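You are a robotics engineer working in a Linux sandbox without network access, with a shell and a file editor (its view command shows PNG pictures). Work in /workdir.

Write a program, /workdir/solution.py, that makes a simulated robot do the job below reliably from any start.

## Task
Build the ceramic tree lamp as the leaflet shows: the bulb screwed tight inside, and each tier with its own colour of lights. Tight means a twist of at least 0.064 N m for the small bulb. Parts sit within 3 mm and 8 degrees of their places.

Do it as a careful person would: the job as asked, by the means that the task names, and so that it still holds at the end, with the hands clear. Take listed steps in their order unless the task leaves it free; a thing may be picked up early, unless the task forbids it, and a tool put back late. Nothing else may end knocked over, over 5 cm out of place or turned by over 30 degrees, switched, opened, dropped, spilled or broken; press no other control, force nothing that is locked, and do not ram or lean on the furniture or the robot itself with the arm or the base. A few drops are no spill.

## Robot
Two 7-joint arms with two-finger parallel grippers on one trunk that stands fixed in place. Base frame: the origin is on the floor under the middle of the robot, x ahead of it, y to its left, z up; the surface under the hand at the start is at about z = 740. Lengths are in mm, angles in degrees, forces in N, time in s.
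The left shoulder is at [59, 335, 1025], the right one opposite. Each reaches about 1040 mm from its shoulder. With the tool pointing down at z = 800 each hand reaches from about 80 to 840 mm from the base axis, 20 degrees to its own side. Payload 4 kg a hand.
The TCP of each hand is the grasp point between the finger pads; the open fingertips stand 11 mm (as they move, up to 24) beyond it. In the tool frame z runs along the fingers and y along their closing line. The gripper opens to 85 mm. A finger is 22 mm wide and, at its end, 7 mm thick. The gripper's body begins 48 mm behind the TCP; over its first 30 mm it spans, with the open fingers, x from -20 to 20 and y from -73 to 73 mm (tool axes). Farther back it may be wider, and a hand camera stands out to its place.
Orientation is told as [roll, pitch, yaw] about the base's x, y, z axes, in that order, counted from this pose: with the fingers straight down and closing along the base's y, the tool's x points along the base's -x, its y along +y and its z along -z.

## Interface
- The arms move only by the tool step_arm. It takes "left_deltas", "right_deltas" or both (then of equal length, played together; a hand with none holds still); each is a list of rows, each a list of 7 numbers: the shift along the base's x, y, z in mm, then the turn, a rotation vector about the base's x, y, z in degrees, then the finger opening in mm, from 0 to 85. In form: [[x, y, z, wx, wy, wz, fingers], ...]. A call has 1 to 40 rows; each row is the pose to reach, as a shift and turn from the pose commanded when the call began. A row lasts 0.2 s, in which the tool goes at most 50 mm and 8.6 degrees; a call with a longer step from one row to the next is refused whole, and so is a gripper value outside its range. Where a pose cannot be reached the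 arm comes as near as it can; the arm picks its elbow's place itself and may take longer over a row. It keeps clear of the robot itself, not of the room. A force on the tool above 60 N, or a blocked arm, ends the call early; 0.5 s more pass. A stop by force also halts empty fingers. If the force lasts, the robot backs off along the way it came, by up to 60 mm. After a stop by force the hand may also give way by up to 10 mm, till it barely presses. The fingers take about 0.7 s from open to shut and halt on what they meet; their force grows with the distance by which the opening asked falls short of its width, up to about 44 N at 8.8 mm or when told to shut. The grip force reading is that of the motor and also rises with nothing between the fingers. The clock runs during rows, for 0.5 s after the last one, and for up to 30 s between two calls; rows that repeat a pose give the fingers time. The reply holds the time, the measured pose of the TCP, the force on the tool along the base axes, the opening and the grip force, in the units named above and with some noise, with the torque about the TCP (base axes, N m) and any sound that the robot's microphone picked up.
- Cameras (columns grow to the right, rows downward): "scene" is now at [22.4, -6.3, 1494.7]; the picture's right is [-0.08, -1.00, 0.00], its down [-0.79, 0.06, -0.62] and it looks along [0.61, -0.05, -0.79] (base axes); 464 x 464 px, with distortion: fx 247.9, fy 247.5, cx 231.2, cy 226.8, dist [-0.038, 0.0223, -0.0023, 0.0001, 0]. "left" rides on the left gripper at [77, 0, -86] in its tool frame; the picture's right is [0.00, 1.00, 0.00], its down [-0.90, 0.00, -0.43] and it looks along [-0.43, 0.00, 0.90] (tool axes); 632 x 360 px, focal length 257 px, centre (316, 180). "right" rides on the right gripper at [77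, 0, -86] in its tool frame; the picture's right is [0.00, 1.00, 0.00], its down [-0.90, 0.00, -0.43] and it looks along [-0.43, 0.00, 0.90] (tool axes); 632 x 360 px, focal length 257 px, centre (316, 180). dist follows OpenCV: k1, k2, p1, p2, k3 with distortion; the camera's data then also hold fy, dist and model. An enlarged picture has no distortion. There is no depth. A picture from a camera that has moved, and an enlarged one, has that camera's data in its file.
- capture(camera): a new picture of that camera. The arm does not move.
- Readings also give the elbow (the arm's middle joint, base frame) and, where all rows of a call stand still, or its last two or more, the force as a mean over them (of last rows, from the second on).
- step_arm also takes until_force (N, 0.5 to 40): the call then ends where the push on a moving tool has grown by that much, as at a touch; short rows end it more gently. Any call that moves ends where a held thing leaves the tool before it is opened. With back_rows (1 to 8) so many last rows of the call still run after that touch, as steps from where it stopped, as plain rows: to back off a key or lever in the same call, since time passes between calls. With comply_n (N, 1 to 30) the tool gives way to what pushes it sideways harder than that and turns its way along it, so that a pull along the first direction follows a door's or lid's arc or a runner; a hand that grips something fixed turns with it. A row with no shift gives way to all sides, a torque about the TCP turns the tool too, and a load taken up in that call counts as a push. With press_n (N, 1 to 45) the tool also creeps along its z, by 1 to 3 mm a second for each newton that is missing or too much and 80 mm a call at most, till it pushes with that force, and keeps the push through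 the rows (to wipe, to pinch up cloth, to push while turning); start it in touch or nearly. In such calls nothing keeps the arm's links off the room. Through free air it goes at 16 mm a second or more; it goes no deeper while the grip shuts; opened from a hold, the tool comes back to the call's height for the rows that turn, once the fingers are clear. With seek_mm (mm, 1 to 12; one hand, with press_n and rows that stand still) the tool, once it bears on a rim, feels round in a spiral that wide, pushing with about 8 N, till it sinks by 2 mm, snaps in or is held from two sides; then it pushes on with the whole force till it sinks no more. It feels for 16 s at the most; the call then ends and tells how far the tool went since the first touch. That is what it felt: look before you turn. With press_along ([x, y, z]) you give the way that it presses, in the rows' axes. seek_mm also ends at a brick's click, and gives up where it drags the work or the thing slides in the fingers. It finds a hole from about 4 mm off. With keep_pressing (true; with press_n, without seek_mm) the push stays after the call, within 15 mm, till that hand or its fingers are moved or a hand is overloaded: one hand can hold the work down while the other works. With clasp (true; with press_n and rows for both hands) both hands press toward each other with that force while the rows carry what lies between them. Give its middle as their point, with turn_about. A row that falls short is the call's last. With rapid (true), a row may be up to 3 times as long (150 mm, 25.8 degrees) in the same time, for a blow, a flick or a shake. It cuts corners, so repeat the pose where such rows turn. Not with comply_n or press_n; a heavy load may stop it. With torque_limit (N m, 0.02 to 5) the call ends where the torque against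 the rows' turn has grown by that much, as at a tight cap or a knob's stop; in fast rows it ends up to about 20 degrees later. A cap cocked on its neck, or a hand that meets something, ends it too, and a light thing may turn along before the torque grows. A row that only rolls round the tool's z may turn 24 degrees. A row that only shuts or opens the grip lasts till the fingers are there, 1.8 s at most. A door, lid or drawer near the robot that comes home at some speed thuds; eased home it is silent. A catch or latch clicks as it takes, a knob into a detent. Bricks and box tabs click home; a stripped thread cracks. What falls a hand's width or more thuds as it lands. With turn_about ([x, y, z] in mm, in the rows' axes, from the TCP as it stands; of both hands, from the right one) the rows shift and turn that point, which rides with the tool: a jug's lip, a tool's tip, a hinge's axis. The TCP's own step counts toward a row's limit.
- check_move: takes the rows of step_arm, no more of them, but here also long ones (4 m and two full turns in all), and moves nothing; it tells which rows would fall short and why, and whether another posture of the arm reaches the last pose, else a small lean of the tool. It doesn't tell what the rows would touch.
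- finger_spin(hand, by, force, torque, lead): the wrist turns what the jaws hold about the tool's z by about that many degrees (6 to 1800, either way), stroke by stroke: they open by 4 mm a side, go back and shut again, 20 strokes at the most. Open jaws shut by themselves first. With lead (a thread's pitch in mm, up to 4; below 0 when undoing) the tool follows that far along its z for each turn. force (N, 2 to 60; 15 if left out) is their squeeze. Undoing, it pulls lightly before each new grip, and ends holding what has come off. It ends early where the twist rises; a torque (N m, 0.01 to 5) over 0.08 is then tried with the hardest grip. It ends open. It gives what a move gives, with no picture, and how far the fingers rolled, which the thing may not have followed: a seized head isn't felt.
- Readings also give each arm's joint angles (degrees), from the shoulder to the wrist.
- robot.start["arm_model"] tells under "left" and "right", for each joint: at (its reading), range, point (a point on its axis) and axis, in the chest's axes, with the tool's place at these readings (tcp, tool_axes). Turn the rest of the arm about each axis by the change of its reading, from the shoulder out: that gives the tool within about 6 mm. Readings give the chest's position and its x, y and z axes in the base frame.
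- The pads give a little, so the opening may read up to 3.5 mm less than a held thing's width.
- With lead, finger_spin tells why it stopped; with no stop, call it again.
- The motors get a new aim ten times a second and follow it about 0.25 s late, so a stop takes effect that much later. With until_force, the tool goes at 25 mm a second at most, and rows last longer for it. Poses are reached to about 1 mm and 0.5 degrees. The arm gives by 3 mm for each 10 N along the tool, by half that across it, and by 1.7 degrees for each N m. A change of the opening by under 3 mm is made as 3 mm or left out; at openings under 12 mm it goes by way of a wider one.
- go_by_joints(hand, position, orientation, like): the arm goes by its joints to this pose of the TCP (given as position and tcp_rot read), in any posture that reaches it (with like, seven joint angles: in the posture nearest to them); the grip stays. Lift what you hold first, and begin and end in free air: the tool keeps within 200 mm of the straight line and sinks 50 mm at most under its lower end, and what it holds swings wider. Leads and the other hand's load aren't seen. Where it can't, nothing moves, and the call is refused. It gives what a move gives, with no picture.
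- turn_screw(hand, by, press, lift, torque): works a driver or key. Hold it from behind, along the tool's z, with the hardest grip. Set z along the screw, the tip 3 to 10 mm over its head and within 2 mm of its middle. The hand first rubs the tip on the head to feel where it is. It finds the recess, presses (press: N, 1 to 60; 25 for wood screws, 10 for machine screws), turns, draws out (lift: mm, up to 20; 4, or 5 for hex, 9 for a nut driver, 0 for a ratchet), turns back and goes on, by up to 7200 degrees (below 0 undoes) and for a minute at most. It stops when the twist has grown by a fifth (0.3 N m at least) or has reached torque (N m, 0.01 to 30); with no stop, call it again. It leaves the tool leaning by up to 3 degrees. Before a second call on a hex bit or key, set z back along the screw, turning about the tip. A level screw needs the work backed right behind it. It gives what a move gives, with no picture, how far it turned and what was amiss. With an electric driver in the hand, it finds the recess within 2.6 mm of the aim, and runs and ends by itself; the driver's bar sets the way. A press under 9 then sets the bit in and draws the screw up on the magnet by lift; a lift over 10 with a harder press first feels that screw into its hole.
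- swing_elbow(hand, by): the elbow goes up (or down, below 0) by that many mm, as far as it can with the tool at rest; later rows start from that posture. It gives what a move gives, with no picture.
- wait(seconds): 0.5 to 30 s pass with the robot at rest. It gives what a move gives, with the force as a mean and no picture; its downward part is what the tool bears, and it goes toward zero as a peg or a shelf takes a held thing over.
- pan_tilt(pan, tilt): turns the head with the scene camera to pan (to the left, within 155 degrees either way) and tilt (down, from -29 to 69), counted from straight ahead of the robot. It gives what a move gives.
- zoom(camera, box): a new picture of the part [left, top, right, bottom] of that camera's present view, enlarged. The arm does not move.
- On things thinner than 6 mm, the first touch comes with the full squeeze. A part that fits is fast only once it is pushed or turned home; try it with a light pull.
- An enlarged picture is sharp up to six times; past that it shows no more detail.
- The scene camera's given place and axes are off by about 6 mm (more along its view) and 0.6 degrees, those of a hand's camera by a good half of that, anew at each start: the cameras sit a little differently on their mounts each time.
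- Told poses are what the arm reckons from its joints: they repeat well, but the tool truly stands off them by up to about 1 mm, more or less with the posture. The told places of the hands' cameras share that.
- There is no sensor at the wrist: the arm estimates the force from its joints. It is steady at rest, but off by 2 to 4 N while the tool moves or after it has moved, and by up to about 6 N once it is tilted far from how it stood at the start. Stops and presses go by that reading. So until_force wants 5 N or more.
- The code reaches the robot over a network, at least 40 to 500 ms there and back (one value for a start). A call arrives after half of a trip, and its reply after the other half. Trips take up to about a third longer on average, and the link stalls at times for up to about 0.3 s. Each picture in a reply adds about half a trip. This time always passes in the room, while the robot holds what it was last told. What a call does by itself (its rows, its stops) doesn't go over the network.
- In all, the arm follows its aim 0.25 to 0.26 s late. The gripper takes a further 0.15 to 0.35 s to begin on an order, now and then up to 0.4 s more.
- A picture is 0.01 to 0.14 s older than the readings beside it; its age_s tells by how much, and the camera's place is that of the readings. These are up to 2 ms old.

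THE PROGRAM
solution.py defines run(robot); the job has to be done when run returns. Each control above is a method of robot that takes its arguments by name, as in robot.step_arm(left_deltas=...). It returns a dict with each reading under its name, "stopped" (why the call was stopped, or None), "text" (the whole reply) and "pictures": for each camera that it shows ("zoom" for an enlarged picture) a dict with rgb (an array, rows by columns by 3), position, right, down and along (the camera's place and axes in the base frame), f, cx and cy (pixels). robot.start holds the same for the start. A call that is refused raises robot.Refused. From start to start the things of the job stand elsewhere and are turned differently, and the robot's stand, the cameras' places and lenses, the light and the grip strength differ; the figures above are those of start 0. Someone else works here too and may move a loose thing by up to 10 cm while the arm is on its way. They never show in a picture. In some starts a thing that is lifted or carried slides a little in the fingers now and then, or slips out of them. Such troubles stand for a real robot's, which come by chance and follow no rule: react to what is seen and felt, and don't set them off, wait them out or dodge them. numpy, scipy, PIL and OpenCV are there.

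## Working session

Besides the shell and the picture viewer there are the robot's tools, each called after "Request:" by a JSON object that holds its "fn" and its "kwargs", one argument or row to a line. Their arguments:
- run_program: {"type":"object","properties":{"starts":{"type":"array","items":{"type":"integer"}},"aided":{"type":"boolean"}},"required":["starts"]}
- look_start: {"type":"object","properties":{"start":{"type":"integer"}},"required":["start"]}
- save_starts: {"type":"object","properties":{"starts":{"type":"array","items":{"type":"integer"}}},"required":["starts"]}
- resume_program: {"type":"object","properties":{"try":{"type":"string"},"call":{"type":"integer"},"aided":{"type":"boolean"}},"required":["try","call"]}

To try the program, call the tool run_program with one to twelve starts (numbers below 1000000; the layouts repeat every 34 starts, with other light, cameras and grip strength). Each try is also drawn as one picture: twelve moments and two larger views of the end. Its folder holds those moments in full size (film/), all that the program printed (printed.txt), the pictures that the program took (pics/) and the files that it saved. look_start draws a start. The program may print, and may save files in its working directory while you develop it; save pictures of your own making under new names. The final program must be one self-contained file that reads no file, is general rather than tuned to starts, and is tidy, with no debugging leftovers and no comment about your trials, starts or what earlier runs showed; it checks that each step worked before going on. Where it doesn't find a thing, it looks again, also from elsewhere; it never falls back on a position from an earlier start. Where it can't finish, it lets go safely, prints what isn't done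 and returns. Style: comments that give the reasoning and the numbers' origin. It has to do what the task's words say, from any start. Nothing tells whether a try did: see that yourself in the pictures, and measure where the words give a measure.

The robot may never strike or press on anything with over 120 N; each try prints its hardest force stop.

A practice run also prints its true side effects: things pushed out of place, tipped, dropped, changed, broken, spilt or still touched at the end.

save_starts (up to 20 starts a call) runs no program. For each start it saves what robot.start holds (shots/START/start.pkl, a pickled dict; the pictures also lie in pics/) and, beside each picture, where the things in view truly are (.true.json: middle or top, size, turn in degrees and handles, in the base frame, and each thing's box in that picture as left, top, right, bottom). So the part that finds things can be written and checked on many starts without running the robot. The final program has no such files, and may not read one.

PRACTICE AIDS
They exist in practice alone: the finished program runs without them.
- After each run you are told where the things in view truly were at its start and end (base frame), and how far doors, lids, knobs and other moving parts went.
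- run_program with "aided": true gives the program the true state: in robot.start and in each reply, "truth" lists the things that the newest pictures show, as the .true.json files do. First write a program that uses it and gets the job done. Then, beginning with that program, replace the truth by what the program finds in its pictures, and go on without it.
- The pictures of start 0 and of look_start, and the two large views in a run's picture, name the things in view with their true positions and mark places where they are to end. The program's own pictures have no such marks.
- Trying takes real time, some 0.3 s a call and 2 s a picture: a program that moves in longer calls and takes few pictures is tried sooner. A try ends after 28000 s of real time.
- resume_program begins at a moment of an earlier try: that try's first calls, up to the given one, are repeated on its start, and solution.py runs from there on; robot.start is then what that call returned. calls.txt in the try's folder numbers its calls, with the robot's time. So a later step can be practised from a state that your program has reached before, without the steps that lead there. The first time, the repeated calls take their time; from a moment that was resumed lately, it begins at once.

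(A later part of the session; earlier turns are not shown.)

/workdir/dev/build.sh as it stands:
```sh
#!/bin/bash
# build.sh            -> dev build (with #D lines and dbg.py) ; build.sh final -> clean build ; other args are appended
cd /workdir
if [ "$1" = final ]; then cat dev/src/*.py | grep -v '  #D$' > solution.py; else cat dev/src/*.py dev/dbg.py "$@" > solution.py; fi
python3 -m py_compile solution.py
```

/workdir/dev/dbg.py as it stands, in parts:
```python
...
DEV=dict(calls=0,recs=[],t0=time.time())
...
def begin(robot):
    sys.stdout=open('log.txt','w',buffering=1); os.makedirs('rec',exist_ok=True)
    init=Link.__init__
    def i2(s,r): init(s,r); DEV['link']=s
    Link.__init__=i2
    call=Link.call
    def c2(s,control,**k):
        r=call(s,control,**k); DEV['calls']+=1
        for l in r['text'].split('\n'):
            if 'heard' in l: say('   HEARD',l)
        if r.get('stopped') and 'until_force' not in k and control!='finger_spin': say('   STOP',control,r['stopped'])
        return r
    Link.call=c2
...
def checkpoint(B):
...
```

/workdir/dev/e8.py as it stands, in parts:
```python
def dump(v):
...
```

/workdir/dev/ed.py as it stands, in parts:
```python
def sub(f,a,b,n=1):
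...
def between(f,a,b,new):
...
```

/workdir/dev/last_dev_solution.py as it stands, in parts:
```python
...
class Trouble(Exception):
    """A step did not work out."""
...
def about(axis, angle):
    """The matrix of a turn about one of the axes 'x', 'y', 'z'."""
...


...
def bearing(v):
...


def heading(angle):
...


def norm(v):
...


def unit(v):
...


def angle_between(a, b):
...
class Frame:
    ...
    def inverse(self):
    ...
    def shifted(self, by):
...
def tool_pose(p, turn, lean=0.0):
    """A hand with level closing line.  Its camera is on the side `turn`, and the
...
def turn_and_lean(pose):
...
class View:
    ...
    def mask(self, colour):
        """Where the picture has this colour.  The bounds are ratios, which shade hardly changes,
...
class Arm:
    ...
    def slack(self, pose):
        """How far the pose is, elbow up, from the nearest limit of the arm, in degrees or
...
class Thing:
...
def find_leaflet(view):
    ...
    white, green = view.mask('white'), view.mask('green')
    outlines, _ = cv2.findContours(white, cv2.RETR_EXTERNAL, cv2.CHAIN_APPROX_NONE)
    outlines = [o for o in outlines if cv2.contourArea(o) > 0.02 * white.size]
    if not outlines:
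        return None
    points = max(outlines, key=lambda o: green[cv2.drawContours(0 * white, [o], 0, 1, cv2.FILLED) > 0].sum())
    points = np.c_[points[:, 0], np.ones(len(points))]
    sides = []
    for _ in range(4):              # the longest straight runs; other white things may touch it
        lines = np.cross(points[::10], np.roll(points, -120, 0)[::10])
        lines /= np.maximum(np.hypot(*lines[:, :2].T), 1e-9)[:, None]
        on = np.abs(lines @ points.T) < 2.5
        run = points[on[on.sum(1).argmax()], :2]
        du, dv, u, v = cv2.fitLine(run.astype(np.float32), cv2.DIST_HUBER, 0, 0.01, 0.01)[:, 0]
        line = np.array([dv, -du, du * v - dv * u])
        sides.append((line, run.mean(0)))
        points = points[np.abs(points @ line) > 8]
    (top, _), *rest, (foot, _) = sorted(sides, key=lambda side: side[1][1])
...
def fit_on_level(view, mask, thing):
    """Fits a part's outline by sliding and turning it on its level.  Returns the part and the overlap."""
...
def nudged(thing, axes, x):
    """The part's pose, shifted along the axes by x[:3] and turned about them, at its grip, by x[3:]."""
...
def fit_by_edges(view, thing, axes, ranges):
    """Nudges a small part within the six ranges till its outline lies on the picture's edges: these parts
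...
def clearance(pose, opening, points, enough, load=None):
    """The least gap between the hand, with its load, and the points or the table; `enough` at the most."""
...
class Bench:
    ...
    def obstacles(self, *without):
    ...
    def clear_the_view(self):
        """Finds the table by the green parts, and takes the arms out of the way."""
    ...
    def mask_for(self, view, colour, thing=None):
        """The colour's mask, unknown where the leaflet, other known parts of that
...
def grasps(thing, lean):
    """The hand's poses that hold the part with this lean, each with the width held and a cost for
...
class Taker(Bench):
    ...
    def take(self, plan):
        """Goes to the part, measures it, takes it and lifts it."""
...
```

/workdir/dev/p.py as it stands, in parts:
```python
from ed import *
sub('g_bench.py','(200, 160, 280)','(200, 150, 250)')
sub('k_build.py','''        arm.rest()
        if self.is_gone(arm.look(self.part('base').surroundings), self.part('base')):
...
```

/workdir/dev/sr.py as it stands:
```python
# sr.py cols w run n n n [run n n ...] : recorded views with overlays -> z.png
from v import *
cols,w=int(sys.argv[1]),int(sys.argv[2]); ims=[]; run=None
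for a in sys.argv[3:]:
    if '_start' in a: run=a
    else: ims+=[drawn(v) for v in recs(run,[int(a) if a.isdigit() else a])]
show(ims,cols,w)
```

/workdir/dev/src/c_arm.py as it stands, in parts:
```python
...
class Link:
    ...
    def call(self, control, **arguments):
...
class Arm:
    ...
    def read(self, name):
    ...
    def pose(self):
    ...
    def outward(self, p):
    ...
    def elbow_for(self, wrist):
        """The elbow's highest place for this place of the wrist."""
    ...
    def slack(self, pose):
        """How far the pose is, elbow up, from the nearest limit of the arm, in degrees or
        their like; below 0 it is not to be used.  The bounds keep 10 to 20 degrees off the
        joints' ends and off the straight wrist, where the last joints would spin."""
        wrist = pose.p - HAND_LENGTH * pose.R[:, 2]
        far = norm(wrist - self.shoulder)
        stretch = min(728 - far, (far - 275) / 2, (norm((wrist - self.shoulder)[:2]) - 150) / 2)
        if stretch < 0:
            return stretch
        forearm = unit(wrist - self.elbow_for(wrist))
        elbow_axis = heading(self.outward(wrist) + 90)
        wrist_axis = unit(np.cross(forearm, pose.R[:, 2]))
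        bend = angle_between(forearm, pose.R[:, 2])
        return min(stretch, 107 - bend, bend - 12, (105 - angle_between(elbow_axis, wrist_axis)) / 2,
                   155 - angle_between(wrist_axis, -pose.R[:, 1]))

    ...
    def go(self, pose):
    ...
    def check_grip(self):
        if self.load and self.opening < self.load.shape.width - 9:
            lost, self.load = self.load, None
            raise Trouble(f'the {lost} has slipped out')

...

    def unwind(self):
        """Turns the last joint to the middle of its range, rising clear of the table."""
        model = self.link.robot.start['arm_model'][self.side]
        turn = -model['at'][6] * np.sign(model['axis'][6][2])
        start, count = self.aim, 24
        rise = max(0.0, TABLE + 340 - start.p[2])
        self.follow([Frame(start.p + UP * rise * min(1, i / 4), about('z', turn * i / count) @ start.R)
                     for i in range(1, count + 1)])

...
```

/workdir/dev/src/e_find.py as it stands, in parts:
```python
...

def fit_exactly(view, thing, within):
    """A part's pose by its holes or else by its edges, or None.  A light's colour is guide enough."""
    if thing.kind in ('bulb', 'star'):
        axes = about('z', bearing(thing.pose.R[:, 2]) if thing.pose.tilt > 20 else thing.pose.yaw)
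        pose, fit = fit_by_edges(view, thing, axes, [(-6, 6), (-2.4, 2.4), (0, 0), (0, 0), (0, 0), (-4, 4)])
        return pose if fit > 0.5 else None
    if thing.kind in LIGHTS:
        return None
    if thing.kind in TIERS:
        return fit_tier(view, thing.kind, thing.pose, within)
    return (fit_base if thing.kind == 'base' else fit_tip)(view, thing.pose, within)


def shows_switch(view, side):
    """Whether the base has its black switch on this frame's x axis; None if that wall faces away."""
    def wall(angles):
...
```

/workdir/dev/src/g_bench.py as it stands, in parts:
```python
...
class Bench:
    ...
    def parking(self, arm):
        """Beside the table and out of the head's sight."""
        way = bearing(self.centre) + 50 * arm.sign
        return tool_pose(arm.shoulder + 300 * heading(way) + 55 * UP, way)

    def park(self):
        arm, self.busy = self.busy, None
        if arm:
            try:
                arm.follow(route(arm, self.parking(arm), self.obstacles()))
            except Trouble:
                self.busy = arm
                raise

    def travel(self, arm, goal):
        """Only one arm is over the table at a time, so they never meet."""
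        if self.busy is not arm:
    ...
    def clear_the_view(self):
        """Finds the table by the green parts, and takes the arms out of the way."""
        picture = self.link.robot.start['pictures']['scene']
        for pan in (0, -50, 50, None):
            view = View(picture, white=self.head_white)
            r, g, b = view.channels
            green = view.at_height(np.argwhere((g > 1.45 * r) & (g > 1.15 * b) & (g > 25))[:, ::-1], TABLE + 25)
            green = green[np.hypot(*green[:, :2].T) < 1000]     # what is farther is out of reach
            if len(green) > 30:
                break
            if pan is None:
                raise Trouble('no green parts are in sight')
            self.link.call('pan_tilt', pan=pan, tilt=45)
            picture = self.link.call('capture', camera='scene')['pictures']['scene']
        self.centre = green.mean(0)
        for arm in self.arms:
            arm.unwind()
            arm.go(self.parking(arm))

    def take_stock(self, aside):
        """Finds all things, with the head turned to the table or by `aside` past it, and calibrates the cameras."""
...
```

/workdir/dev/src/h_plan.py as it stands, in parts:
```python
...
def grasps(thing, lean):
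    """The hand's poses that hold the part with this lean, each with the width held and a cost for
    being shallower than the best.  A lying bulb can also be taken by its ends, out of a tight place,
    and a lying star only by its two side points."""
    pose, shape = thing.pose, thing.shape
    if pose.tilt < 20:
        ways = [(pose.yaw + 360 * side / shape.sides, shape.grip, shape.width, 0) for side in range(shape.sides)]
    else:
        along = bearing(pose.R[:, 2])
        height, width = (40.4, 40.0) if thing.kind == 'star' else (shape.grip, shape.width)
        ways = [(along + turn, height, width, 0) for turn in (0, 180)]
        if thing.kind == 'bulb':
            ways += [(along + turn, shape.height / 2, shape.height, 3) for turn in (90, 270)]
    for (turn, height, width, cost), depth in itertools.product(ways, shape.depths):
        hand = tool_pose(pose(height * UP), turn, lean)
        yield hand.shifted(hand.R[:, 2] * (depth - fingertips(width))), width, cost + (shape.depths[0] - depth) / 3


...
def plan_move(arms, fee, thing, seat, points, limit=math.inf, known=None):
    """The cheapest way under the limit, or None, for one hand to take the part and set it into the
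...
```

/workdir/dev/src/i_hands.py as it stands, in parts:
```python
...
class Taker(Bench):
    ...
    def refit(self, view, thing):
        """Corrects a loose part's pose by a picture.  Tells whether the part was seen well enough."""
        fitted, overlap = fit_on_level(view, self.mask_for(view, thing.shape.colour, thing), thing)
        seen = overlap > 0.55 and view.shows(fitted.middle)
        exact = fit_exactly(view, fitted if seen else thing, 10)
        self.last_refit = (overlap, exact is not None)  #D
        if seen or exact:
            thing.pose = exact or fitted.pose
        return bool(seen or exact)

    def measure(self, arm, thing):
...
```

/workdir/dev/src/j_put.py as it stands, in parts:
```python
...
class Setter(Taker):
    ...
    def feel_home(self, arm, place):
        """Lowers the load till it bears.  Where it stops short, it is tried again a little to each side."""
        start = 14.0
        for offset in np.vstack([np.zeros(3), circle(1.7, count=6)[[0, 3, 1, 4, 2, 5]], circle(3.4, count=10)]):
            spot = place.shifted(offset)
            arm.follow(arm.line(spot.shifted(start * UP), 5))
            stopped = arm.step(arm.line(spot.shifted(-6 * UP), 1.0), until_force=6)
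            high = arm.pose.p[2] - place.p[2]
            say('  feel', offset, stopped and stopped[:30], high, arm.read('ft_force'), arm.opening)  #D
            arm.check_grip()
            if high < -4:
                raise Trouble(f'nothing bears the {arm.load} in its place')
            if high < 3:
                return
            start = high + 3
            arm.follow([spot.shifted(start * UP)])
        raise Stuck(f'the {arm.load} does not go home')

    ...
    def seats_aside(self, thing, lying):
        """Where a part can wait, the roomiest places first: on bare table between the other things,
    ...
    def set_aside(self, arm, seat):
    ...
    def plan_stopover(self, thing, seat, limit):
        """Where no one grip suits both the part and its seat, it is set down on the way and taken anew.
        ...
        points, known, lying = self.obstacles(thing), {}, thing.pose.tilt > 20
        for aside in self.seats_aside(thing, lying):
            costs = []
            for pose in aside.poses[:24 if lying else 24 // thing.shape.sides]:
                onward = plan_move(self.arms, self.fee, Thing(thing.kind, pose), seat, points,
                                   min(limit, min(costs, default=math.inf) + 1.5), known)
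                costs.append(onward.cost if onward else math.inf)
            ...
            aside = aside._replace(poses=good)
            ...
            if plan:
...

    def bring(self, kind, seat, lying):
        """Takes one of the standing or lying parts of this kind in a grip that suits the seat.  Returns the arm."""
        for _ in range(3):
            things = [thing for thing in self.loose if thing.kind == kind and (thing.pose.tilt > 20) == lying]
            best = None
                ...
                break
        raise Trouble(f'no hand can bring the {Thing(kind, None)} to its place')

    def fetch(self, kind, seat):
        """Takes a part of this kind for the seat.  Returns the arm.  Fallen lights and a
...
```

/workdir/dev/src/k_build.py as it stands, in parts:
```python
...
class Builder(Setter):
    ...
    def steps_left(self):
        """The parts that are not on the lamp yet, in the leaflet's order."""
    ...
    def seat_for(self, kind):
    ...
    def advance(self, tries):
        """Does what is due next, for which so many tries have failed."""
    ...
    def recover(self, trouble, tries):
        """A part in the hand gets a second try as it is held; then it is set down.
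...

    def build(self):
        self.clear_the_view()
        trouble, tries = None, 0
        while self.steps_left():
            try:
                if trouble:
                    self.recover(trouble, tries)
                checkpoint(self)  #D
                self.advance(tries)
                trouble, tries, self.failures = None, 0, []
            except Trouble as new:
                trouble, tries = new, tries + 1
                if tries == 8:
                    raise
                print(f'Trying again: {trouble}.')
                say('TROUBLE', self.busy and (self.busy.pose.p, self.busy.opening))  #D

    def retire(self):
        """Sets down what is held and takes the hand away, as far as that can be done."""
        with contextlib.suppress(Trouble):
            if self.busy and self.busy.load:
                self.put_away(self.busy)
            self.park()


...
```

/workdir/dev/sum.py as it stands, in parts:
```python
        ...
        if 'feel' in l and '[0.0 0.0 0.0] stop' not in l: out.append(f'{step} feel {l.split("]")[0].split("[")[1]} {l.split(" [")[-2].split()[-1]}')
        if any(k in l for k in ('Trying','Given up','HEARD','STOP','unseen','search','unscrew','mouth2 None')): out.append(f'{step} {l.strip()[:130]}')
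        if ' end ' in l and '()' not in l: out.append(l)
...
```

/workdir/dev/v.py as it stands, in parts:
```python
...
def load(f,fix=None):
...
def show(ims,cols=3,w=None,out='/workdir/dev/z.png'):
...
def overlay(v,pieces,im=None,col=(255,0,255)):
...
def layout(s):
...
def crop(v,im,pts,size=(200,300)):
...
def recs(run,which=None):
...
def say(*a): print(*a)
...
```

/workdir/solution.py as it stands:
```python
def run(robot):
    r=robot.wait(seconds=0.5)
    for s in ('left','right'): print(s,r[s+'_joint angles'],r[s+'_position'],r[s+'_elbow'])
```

```bash
cd /workdir/dev; cat ed.py; cat > e1.py <<'E'
from ed import *
sub('c_arm.py','''        joints' ends and off the straight wrist, where the last joints would spin."""''','''        joints' ends, and off the straight wrist and the plumb upper arm, where two joints would spin."""''')
sub('c_arm.py','''        forearm = unit(wrist - self.elbow_for(wrist))
        elbow_axis = heading(self.outward(wrist) + 90)
''','''        elbow, out = self.elbow_for(wrist), self.outward(wrist)
        forearm, elbow_axis = unit(wrist - elbow), heading(out + 90)
''')
sub('c_arm.py','''                   155 - angle_between(wrist_axis, -pose.R[:, 1]))''','''                   155 - angle_between(wrist_axis, -pose.R[:, 1]), 2 * (82 - angle_between(elbow - self.shoulder, heading(out))))''')
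sub('c_arm.py','''    def unwind(self):''','''    def straighten(self):
        """In free air: undoes a drift of the first and third joint against each other, which would end at their stops."""
        angles = self.read('joint angles')
        if angles[1] < 0 or abs(angles[2]) > 45:
            with contextlib.suppress(Trouble):
                self.link.call('go_by_joints', hand=self.side, position=self.read('position').tolist(),
                               orientation=self.read('tcp_rot').tolist(),
                               like=[-self.sign * self.outward(self.aim.p), 20, 0, 100, 0, 80, 0])
                self.aim = self.pose
            say('straighten', self.side, angles, self.read('joint angles'))  #D

    def unwind(self):''')
sub('g_bench.py','''        return tool_pose(arm.shoulder + 300 * heading(way) + 55 * UP, way)''','''        return tool_pose(arm.shoulder + 310 * heading(way) - 15 * UP, way, -20)''')
sub('g_bench.py','''                self.busy = arm
                raise

''','''                self.busy = arm
                raise
            arm.straighten()

''')
sub('g_bench.py','''            arm.go(self.parking(arm))
''','''            arm.go(self.parking(arm))
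            arm.straighten()
''')
E
python3 e1.py
cat > t41.py <<'E'
from v import *
import os
V=[]
for d in sorted(glob.glob('/workdir/runs/02[2-9]*/recs.pkl')):
    run=d.split('/')[-2]; R=pickle.load(open(d,'rb'))['recs']
    ns=[r['n'] for r in R if r['tag'] in('close','unseen') and r['things'][0][0]=='bulb']
    if len(ns)>6: ns=ns[:8]+ns[-3:]
    V+=[(run,n) for n in ns]
print(len(V)); pickle.dump(V,open('bulbviews.pkl','wb'))
ims=[]
for run,n in V:
    v=next(recs(run,[n])); r,g,b=v.channels; bright=np.percentile(r[::4,::4],85)
    m=(b>0.66*r)&(abs(g-r)<0.2*g)&(g>0.2*bright)&(v.hidden==0)
    im=v.rgb.copy(); cs,_=cv2.findContours(np.uint8(m),cv2.RETR_LIST,cv2.CHAIN_APPROX_NONE); cv2.drawContours(im,cs,-1,(0,255,255),1)
    cs,_=cv2.findContours(np.uint8(v.mask('white')==1),cv2.RETR_LIST,cv2.CHAIN_APPROX_NONE); cv2.drawContours(im,cs,-1,(255,0,0),1)
    im=crop(v,im,v.things[0].surroundings,(230,260)); cv2.putText(im,f'{run[2]}.{run[9:]} {n}',(2,12),0,.45,(255,255,0)); ims.append(im)
show(ims,8)
E
python3 t41.py
```

```text
def sub(f,a,b,n=1):
    f='/workdir/dev/'+(f if '/' in f or f in ('dbg.py','v.py') else 'src/'+f); s=open(f).read(); assert s.count(a)==n,(f,a,s.count(a)); open(f,'w').write(s.replace(a,b))
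def between(f,a,b,new):
    f='/workdir/dev/src/'+f; s=open(f).read(); assert s.count(a)==1,(a,s.count(a)); i=s.index(a); j=s.index(b,i+1) if b else len(s); open(f,'w').write(s[:i]+new+s[j:])
34
```

View /workdir/dev/z.png

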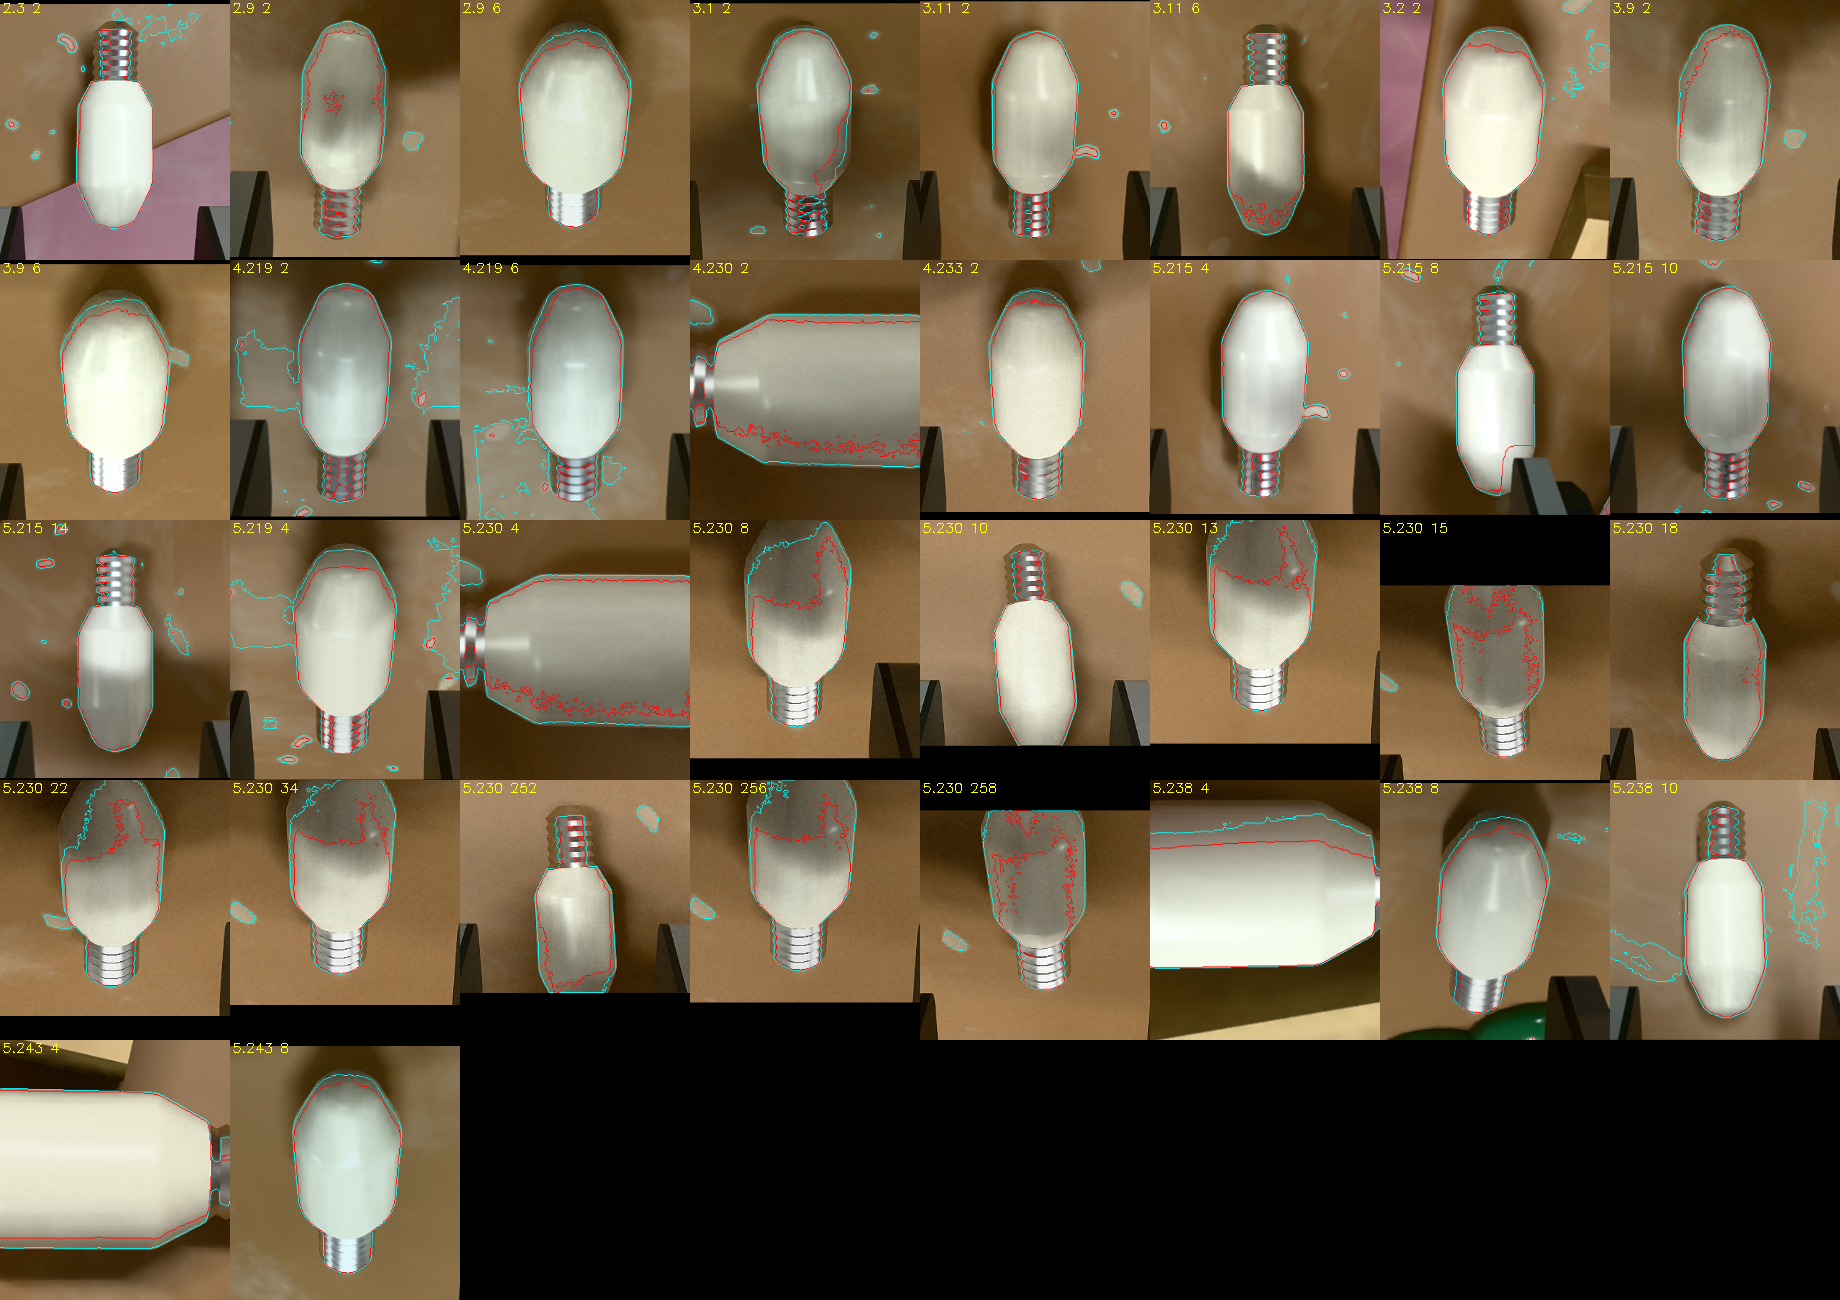

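```bash
cd /workdir/dev; cat > t42.py <<'E'
from v import *
import time
V=pickle.load(open('bulbviews.pkl','rb')); rng=np.random.default_rng(0); ims=[]
def fx(view,thing):
    for along,across,turn in ((15,4.5,8),(2.1,1.2,4)):
        axes = about('z', bearing(thing.pose.R[:, 2]) if thing.pose.tilt > 20 else thing.pose.yaw)
        pose,fit=fit_by_edges(view, thing, axes, [(-along, along), (-across, across), (0, 0), (0, 0), (0, 0), (-turn, turn)])
        thing=Thing(thing.kind,pose)
    return pose,fit
for run,n in V:
    v=next(recs(run,[n])); th=v.things[0]; t=time.time(); pose,fit=fx(v,th); dt=time.time()-t; ref=Thing('bulb',pose); out=[]
    for k in range(4):
        p=Thing('bulb',nudged(ref,np.eye(3),np.r_[rng.uniform(-8,8,2),0,0,0,rng.uniform(-10,10)])); v.B.loose=[t for t in v.B.loose if t.kind!='bulb']
        f,ov=fit_on_level(v,v.B.mask_for(v,'white',p),p); q,g=fx(v,f if ov>.55 else p)
        out.append(f'{g:.2f}/{norm(q(35*UP)-pose(35*UP)):.1f}/{angle_between(q.R[:,2],pose.R[:,2]):.1f}')
    print(run,n,f'{fit:.2f} {norm(pose(35*UP)-th.pose(35*UP)):.1f} {dt:.1f}s',*out)
    ims.append(crop(v,overlay(v,ref.pieces),ref.surroundings,(200,230)))
show(ims,9)
E
python3 t42.py
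```

```text
022_start3 2 0.66 1.7 1.7s 0.66/0.1/0.1 0.66/0.1/0.0 0.66/0.1/0.1 0.66/0.1/0.0
022_start9 2 0.56 0.7 1.6s 0.56/0.1/0.1 0.56/0.1/0.0 0.57/0.1/0.1 0.56/0.1/0.0
022_start9 6 0.58 2.6 1.1s 0.58/0.0/0.2 0.58/0.0/0.1 0.58/0.1/0.2 0.58/0.1/0.2
023_start1 2 0.71 0.1 1.5s 0.70/0.1/0.4 0.71/0.0/0.0 0.71/0.0/0.0 0.71/0.0/0.0
023_start11 2 0.63 0.0 1.2s 0.63/0.0/0.0 0.63/0.0/0.1 0.64/0.1/0.5 0.63/0.0/0.1
023_start11 6 0.74 0.1 1.6s 0.74/0.1/0.2 0.73/0.1/0.2 0.73/0.1/0.2 0.74/0.1/0.0
023_start2 2 0.64 0.0 1.3s 0.64/0.1/0.0 0.63/0.0/0.1 0.64/0.0/0.0 0.64/0.0/0.0
023_start9 2 0.56 0.0 1.5s 0.57/0.1/0.5 0.56/0.0/0.0 0.57/0.1/0.4 0.56/0.1/0.0
023_start9 6 0.60 0.0 1.2s 0.60/0.0/0.0 0.60/0.0/0.1 0.60/0.0/0.1 0.60/0.0/0.0
024_start219 2 0.57 0.0 1.4s 0.57/0.0/0.1 0.57/0.0/0.1 0.57/0.0/0.0 0.57/0.0/0.1
024_start219 6 0.54 0.0 1.2s 0.54/0.0/0.1 0.54/0.1/0.1 0.54/0.0/0.0 0.54/0.1/0.0
024_start230 2 0.62 0.0 1.5s 0.63/0.1/0.0 0.63/0.0/0.0 0.63/0.1/0.0 0.62/0.0/0.1
024_start233 2 0.56 0.0 1.2s 0.57/0.8/0.5 0.57/0.8/0.5 0.57/0.9/0.5 0.57/0.8/0.5
025_start215 4 0.64 0.0 1.4s 0.64/0.0/0.0 0.64/0.0/0.1 0.64/0.0/0.1 0.64/0.0/0.1
025_start215 8 0.73 0.0 1.2s 0.73/0.0/0.0 0.73/0.1/0.1 0.73/0.1/0.0 0.73/0.0/0.0
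025_start215 10 0.67 0.0 1.3s 0.67/0.0/0.0 0.67/0.0/0.0 0.67/0.0/0.0 0.67/0.0/0.0
025_start215 14 0.67 0.1 1.5s 0.67/0.0/0.0 0.67/0.0/0.0 0.67/0.0/0.1 0.67/0.0/0.1
025_start219 4 0.64 0.0 1.1s 0.63/0.1/0.0 0.63/0.1/0.0 0.63/0.1/0.0 0.64/0.0/0.0
025_start230 4 0.63 0.0 1.5s 0.63/0.0/0.1 0.63/0.0/0.0 0.63/0.0/0.1 0.63/0.0/0.0
025_start230 8 0.66 10.4 1.0s 0.65/0.0/0.3 0.66/0.0/0.2 0.66/0.0/0.2 0.66/0.0/0.1
025_start230 10 0.71 0.0 1.2s 0.70/0.1/0.4 0.70/0.1/0.4 0.71/0.0/0.0 0.71/0.1/0.0
025_start230 13 0.63 16.6 0.9s 0.63/0.1/0.1 0.63/0.0/0.1 0.62/0.0/0.2 0.62/0.1/0.1
025_start230 15 0.66 0.0 0.8s 0.66/0.0/0.0 0.66/0.1/0.0 0.66/0.1/0.0 0.66/0.0/0.0
025_start230 18 0.67 0.1 1.1s 0.67/0.0/0.0 0.67/0.0/0.1 0.67/0.0/0.1 0.67/0.0/0.1
025_start230 22 0.67 10.3 0.9s 0.68/0.1/0.4 0.68/0.1/0.3 0.68/0.1/0.4 0.67/0.1/0.1
025_start230 34 0.66 15.2 0.9s 0.66/0.1/0.1 0.66/0.0/0.1 0.66/0.1/0.1 0.66/0.1/0.1
025_start230 252 0.70 0.0 1.0s 0.70/0.1/0.2 0.70/0.0/0.0 0.70/0.1/0.0 0.70/0.1/0.1
025_start230 256 0.64 16.6 0.7s 0.64/0.0/0.0 0.64/0.1/0.4 0.64/0.0/0.0 0.64/0.0/0.0
025_start230 258 0.67 9.6 0.9s 0.67/0.1/0.2 0.66/0.1/0.2 0.67/0.1/0.2 0.67/0.1/0.2
025_start238 4 0.58 4.7 1.0s 0.58/0.0/0.2 0.57/0.1/0.3 0.58/0.1/0.2 0.58/0.0/0.0
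025_start238 8 0.58 0.0 0.9s 0.58/0.0/0.4 0.58/0.0/0.3 0.58/0.0/0.4 0.58/0.0/0.3
025_start238 10 0.64 0.0 1.2s 0.64/0.1/0.1 0.64/0.0/0.1 0.64/0.1/0.2 0.64/0.0/0.1
025_start243 4 0.72 0.0 1.2s 0.72/0.0/0.0 0.72/0.0/0.1 0.72/0.0/0.0 0.72/0.0/0.1
025_start243 8 0.63 0.0 0.8s 0.63/0.0/0.0 0.63/0.0/0.0 0.63/0.0/0.0 0.63/0.0/0.1
```

```bash
cd /workdir/dev; cat > e2.py <<'E'
from ed import *
between('e_find.py','def fit_exactly(','    if thing.kind in LIGHTS:\n        return None','''def fit_exactly(view, thing, within):
    """A part's pose by its holes or else by its edges, or None.  A light's colour is guide enough.
    Shade may hide half of the bulb from its mask, so that is looked for widely and either way round."""
    def slide(pose, along, across, turn):
        axes = about('z', bearing(pose.R[:, 2]) if pose.tilt > 20 else pose.yaw)
        return fit_by_edges(view, Thing(thing.kind, pose), axes, [(-along, along), (-across, across), *[(0, 0)] * 3, (-turn, turn)])

    if thing.kind in ('bulb', 'star'):
        pose = thing.pose
        if thing.kind == 'bulb':
            ends = (nudged(thing, np.eye(3), np.array([0, 0, 0, 0, 0, turn])) for turn in (0, 180))
            pose = max((slide(end, 15, 4.5, 8) for end in ends), key=lambda fit: fit[1])[0]
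        pose, fit = slide(pose, 6, 2.4, 4)
        return pose if fit > 0.47 else None
''')
sub('i_hands.py','''        self.last_refit = (overlap, exact is not None)  #D
        if seen or exact:
            thing.pose = exact or fitted.pose
        return bool(seen or exact)
''','''        self.last_refit = (overlap, exact is not None)  #D
        pose = exact or (fitted.pose if seen and thing.kind != 'bulb' else None)
        thing.pose = pose or thing.pose
        return pose is not None
''')
E
python3 e2.py
cat > t43.py <<'E'
from v import *
import time
v=next(recs('025_start246',[3])); B=v.B; b=[t for t in B.loose if t.kind=='bulb'][0]
print(b.pose.p,bearing(b.pose.R[:,2]),B.tray.pose.p,B.tray.pose.yaw)
L=B.tray.pose.inverse(); print('bulb in tray',L(b.pose.p),L(b.pose(59*UP)))
for t in B.loose:
    if norm(t.middle-b.middle)<120: print(t,L(t.middle), b.pose.inverse()(t.middle))
pts=B.obstacles(b)
for lean in (0,16,-16):
  for g,w,c in grasps(b,lean):
    print(lean,w,round(c,1),round(turn_and_lean(g)[0]),[round(clearance(g,w+s,pts,6),1) for s in (16,8,5)],[round(a.slack(g)) for a in B.arms])
E
python3 t43.py
```

```text
[595.64 142.87 750.9 ] -65.68773836264343 [482.93 -50.92 758.  ] -135.04853059236223
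bulb in tray [-216.67  -57.51   -7.1 ] [-195.88   -2.3    -7.1 ]
tip [-250.48   33.13    3.  ] [ 10.1  -63.58  72.9 ]
bulb [-206.28  -29.9    -7.1 ] [ 0.   0.  29.5]
red light [-204.61   35.21    0.5 ] [  7.6  -21.39  91.02]
yellow light [-138.23  -60.3     0.5 ] [ 7.6  74.39 25.04]
yellow light [-255.76  -45.54    0.5 ] [  7.6  -40.8   -2.58]
0 21.6 0.0 -66 [np.float64(0.0), np.float64(0.0), np.float64(0.0)] [41, 17]
0 21.6 0.7 -66 [np.float64(0.0), np.float64(0.0), np.float64(0.0)] [41, 17]
0 21.6 1.3 -66 [np.float64(0.0), np.float64(0.0), np.float64(0.0)] [41, 17]
0 21.6 2.0 -66 [np.float64(0.0), np.float64(0.0), np.float64(0.0)] [41, 17]
0 21.6 0.0 114 [np.float64(0.0), np.float64(0.0), np.float64(0.0)] [19, 17]
0 21.6 0.7 114 [np.float64(0.0), np.float64(0.0), np.float64(0.0)] [19, 17]
0 21.6 1.3 114 [np.float64(0.0), np.float64(0.0), np.float64(0.0)] [19, 17]
0 21.6 2.0 114 [np.float64(0.0), np.float64(0.0), np.float64(0.0)] [19, 17]
0 59.0 3.0 24 [np.float64(0.0), np.float64(0.0), np.float64(0.0)] [40, 16]
0 59.0 3.7 24 [np.float64(0.0), np.float64(0.0), np.float64(0.0)] [40, 16]
0 59.0 4.3 24 [np.float64(0.0), np.float64(0.0), np.float64(0.0)] [40, 16]
0 59.0 5.0 24 [np.float64(0.0), np.float64(0.0), np.float64(0.0)] [40, 16]
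0 59.0 3.0 -156 [np.float64(0.0), np.float64(0.0), np.float64(0.0)] [21, -10]
0 59.0 3.7 -156 [np.float64(0.0), np.float64(0.0), np.float64(0.0)] [21, -10]
0 59.0 4.3 -156 [np.float64(0.0), np.float64(0.0), np.float64(0.0)] [21, -10]
0 59.0 5.0 -156 [np.float64(0.0), np.float64(0.0), np.float64(0.0)] [21, -10]
16 21.6 0.0 -66 [np.float64(0.0), np.float64(0.0), np.float64(0.0)] [22, -10]
16 21.6 0.7 -66 [np.float64(0.0), np.float64(0.0), np.float64(0.0)] [22, -10]
16 21.6 1.3 -66 [np.float64(0.0), np.float64(0.0), np.float64(0.0)] [22, -10]
16 21.6 2.0 -66 [np.float64(0.0), np.float64(0.0), np.float64(0.0)] [23, -11]
16 21.6 0.0 114 [np.float64(-2.0), np.float64(0.0), np.float64(0.0)] [10, 35]
16 21.6 0.7 114 [np.float64(-2.0), np.float64(0.0), np.float64(0.0)] [10, 35]
16 21.6 1.3 114 [np.float64(-2.0), np.float64(0.0), np.float64(0.0)] [10, 35]
16 21.6 2.0 114 [np.float64(-2.0), np.float64(0.0), np.float64(0.0)] [10, 35]
16 59.0 3.0 24 [np.float64(0.0), np.float64(0.0), np.float64(0.0)] [22, 29]
16 59.0 3.7 24 [np.float64(0.0), np.float64(0.0), np.float64(0.0)] [22, 29]
16 59.0 4.3 24 [np.float64(0.0), np.float64(0.0), np.float64(0.0)] [23, 29]
16 59.0 5.0 24 [np.float64(0.0), np.float64(0.0), np.float64(0.0)] [23, 29]
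16 59.0 3.0 -156 [np.float64(-1.3), np.float64(-3.8), np.float64(-4.6)] [11, -69]
16 59.0 3.7 -156 [np.float64(0.0), np.float64(-1.8), np.float64(-2.6)] [11, -69]
16 59.0 4.3 -156 [np.float64(0.0), np.float64(0.0), np.float64(-0.6)] [11, -70]
16 59.0 5.0 -156 [np.float64(0.0), np.float64(0.0), np.float64(0.0)] [12, -71]
-16 21.6 0.0 -66 [np.float64(-2.0), np.float64(0.0), np.float64(0.0)] [30, 35]
-16 21.6 0.7 -66 [np.float64(-2.0), np.float64(0.0), np.float64(0.0)] [30, 35]
-16 21.6 1.3 -66 [np.float64(-2.0), np.float64(0.0), np.float64(0.0)] [30, 35]
-16 21.6 2.0 -66 [np.float64(-2.0), np.float64(0.0), np.float64(0.0)] [30, 35]
-16 21.6 0.0 114 [np.float64(0.0), np.float64(0.0), np.float64(0.0)] [22, -10]
-16 21.6 0.7 114 [np.float64(0.0), np.float64(0.0), np.float64(0.0)] [22, -10]
-16 21.6 1.3 114 [np.float64(0.0), np.float64(0.0), np.float64(0.0)] [22, -10]
-16 21.6 2.0 114 [np.float64(0.0), np.float64(0.0), np.float64(0.0)] [23, -11]
-16 59.0 3.0 24 [np.float64(-1.3), np.float64(-3.8), np.float64(-4.6)] [33, -69]
-16 59.0 3.7 24 [np.float64(0.0), np.float64(-1.8), np.float64(-2.6)] [33, -69]
-16 59.0 4.3 24 [np.float64(0.0), np.float64(0.0), np.float64(-0.6)] [32, -70]
-16 59.0 5.0 24 [np.float64(0.0), np.float64(0.0), np.float64(0.0)] [32, -71]
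-16 59.0 3.0 -156 [np.float64(0.0), np.float64(0.0), np.float64(0.0)] [22, -3]
-16 59.0 3.7 -156 [np.float64(0.0), np.float64(0.0), np.float64(0.0)] [22, -3]
-16 59.0 4.3 -156 [np.float64(0.0), np.float64(0.0), np.float64(0.0)] [23, -3]
-16 59.0 5.0 -156 [np.float64(0.0), np.float64(0.0), np.float64(0.0)] [23, -3]
```

```bash
cd /workdir; grep -B12 -A12 "does not go home" runs/025_start215/log.txt | cut -c1-150; grep -h -e " mouth" runs/025_start2{15,38,43}/log.txt | awk '{print $3,$4,$5}' | tr '\n' ' '
```

```text
  474   #43 mouth [0.8 0.2 0.0]
  482   #44 deep None [0.7 -0.0 2.1] [-0.3 2.2 0.0]
  487   #45 placed 0.83 0.70 [0.0 0.5 0.0] [0.4 0.6 0.0]
  487 == step red after call 232
  487 take red light left 1.37 [45.0 -4.0] [292.2 549.2 780.1] 12.40 16.00
  495   #46 wide
  495   #47 close (0.94 False) [0.1 0.1 0.0] 0.00
  502   #48 gripped 0.65 [-0.4 -0.1 0.0] [0.0 0.0 0.0] 12.40
  504 put red light [539.4 256.9 783.0] [14.6 -4.1]
  509   #49 hover 0.79 [-0.0 -0.1 -0.8] [0.0 0.0 0.0] 12.40
  509   #50 mouth [0.2 1.5 0.0]
  517   #51 deep stopped in row 4 (left hand): the force on the tool changed by as much as was asked; the commanded pose now lies on the row's line, a
Trying again: the red light does not go home.
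  517 TROUBLE ([541.3 259.1 832.9] 12.40)
  518 == step red after call 253
  518 put red light [539.4 256.9 783.0] [14.6 -4.1]
  521   #52 hover 0.80 [0.0 0.0 0.6] [0.0 0.0 0.0] 12.40
  521   #53 mouth [0.1 1.7 0.0]
  529   #54 deep None [0.3 0.2 0.4] [-2.6 1.0 0.4]
  534   #55 placed 0.91 0.71 [0.2 -0.3 0.0] [0.5 -0.1 0.0]
  534 == step medium after call 266
  534 take medium tier left 0.07 [-5.8 0.0] [496.6 101.1 811.8] 31 16.00
  537   #56 wide
Trying again: something has been moved near the medium tier.
  537 TROUBLE ([497.2 100.5 856.4] 46.80)
mouth [-0.5 0.9 mouth [0.2 -0.1 mouth [-0.1 0.0 mouth [0.8 0.2 mouth [0.2 1.5 mouth [0.1 1.7 mouth [0.1 -0.1 mouth [-0.6 -0.5 mouth [-0.3 0.9 mouth [0.4 0.6 mouth [-0.1 -0.9 mouth [0.5 -0.5 mouth [1.1 -1.3 mouth [1.5 -1.1 mouth None  mouth2 [0.4 -0.1 mouth [0.3 1.9 mouth [-0.0 -0.4 mouth [-0.4 0.0 mouth [0.3 1.4 mouth [0.4 -1.0 mouth [-0.1 -0.1 mouth [0.3 -0.9 mouth [-0.4 -0.7 mouth [-0.5 -1.8 mouth [0.0 0.2 mouth [0.4 0.9 mouth [-0.2 1.1 mouth [-0.0 0.3 mouth [-0.4 0.8 mouth None  mouth2 [-0.2 0.0 mouth None  mouth [-0.4 -0.3 mouth [-0.9 -0.6 mouth [-0.2 -0.7 mouth [-0.4 0.7 mouth [-0.0 0.1 mouth [0.4 -0.4 mouth [0.7 -1.0 mouth [-0.5 0.2 mouth [0.2 -0.0 mouth [0.7 -0.2 mouth [1.2 -0.7 mouth [0.2 -0.2 mouth [0.8 -1.2 mouth [-0.4 -0.4 
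```

```bash
cd /workdir/dev; grep "#51 deep" ../runs/025_start215/log.txt | cut -c100-400; python3 sr.py 2 700 025_start215 50 51 53 54
```

```text
d; the commanded pose now lies on the row's line, as far along as the tool got [-0.1 0.0 8.4] [0.2 3.3 0.3]
```

View /workdir/dev/z.png

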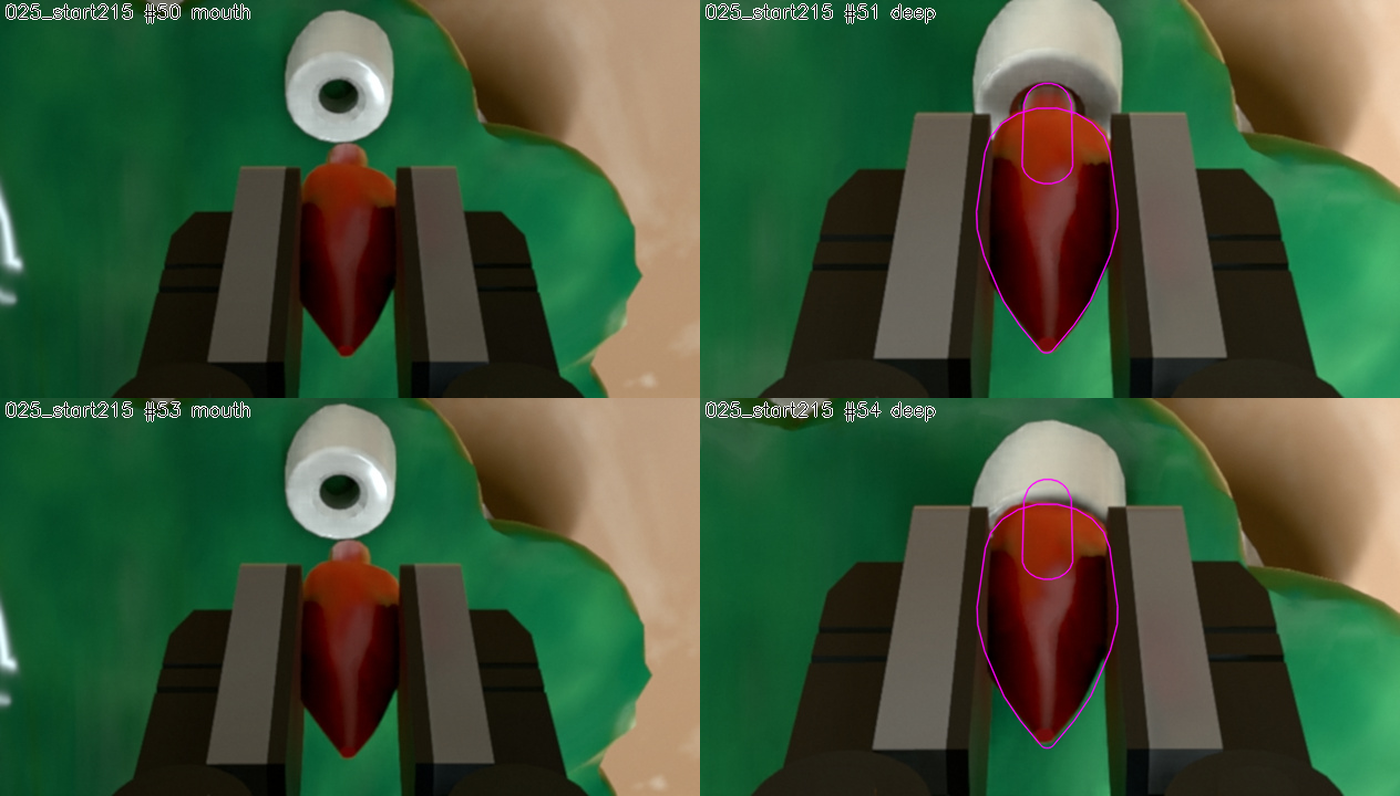

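```bash
cd /workdir/dev; cat > e3.py <<'E'
from ed import *
sub('h_plan.py','''A lying bulb can also be taken by its ends, out of a tight place,
    and a lying star only by its two side points."""''','''Out of a tight place, a lying bulb can also be taken by
    its ends or its thread.  A lying star can only be taken by its two side points."""''')
sub('h_plan.py','''            ways += [(along + turn, shape.height / 2, shape.height, 3) for turn in (90, 270)]
''','''            ways += [(along + turn, shape.height / 2, shape.height, 3) for turn in (90, 270)]
            ways += [(along + turn, 5.0, 12.6, 4) for turn in (0, 180)]
''')
sub('c_arm.py','''self.opening < self.load.shape.width - 9:''','''self.opening < 3.5:        # the thinnest place on any part is 5''')
sub('j_put.py','''        for aside in self.seats_aside(thing, lying):
            costs = []
''','''        for aside in self.seats_aside(thing, lying):
            if not plan_move(self.arms, self.fee, thing, aside, points, limit):
                continue
            costs = []
''')
sub('j_put.py','''    def bring(self, kind, seat, lying):''','''    def make_room(self, things):
        """Sets aside the nearest neighbour of these parts that can be moved.  Tells whether there was one."""
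        def gap(other):
            return min(norm(other.middle - thing.middle) for thing in things) - other.shape.radius

        for other in sorted((other for other in self.loose if other not in things and gap(other) < 90), key=gap):
            for aside in self.seats_aside(other, other.pose.tilt > 20) if other.kind != 'base' else ():
                plan = plan_move(self.arms, self.fee, other, aside, self.obstacles(other))
                if plan:
                    say('make room', other)  #D
                    self.take(plan)
                    self.set_aside(plan.arm, aside)
                    return True
        return False

    def bring(self, kind, seat, lying):''')
sub('j_put.py','''        for _ in range(3):
            things = [''','''        for _ in range(4):
            things = [''')
sub('j_put.py','''            else:
                break
        raise Trouble(f'no hand''','''            elif not (things and self.make_room(things)):
                break
        raise Trouble(f'no hand''')
sub('j_put.py','''spot.shifted(-6 * UP), 1.0)''','''spot.shifted(-10 * UP), 1.0)''')
sub('j_put.py','''            if high < -4:''','''            if high < -8:''')
sub('j_put.py','''            if high < 3:
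''','''            if high < (3 if arm.load.shape.fallen is None else 5):          # a miss leaves it 9 or more high
''')
between('k_build.py','    def build(self):','    def retire','''    def build(self):
        """Goes through the steps.  The eighth trouble in a row without getting further ends the job."""
        self.clear_the_view()
        trouble, tries, furthest = None, 0, 0
        while self.steps_left():
            try:
                if trouble:
                    self.recover(trouble, tries)
                checkpoint(self)  #D
                self.advance(tries)
                trouble = None
            except Trouble as new:
                trouble, tries = new, tries + 1
                if tries == 8:
                    raise
                print(f'Trying again: {trouble}.')
                say('TROUBLE', self.busy and (self.busy.pose.p, self.busy.opening))  #D
            done = (self.table is not None) + len(self.tree) + self.tight
            if not trouble and done > furthest:
                furthest, tries, self.failures = done, 0, []

''')
sub('dbg.py','''        for l in r['text'].split('\\n'):
            if 'heard' in l''','''        if control in('step_arm','swing_elbow','go_by_joints','finger_spin'):
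            side=k.get('hand') or ('left' if 'left_deltas' in k else 'right'); DEV['jf'].write(f"{DEV['calls']} {control} {side} {r[side+'_joint angles']} {r[side+'_position']}\\n")
        if 'out of reach' in r['text']: say('   REACH',[l for l in r['text'].split('\\n') if 'out of reach' in l])
        for l in r['text'].split('\\n'):
            if 'heard' in l''')
sub('dbg.py','''os.makedirs('rec',exist_ok=True)''','''os.makedirs('rec',exist_ok=True); DEV['jf']=open('joints.txt','w',buffering=1)''')
sub('./sum.py',"""'HEARD','STOP',""","""'HEARD','STOP','REACH','straighten','make room',""")
E
python3 e3.py; cat > t44.py <<'E'
from v import *
import time
v=next(recs('025_start246',[3])); B=v.B; b=[t for t in B.loose if t.kind=='bulb'][0]
seat=B.seat_for('bulb'); t=time.time()
print(plan_move(B.arms,B.fee,b,seat,B.obstacles(b)),time.time()-t)
p,a=B.plan_stopover(b,seat,math.inf); print(p.cost,p.arm.side,p.width,p.spread,turn_and_lean(p.grasp),a.poses[0].p,time.time()-t)
for a in B.arms: print(a.slack(B.parking(a)))
E
python3 t44.py
```

```text
None 0.7402701377868652
7.6335091682261975 right 12.6 16.0 (114.31226163735653, 4.0) [ 518.16 -366.59  750.9 ] 11.342047214508057
19.266426782887663
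19.266426782887663
```

```bash
cd /workdir; dev/build.sh
```

```text
(no output)
```

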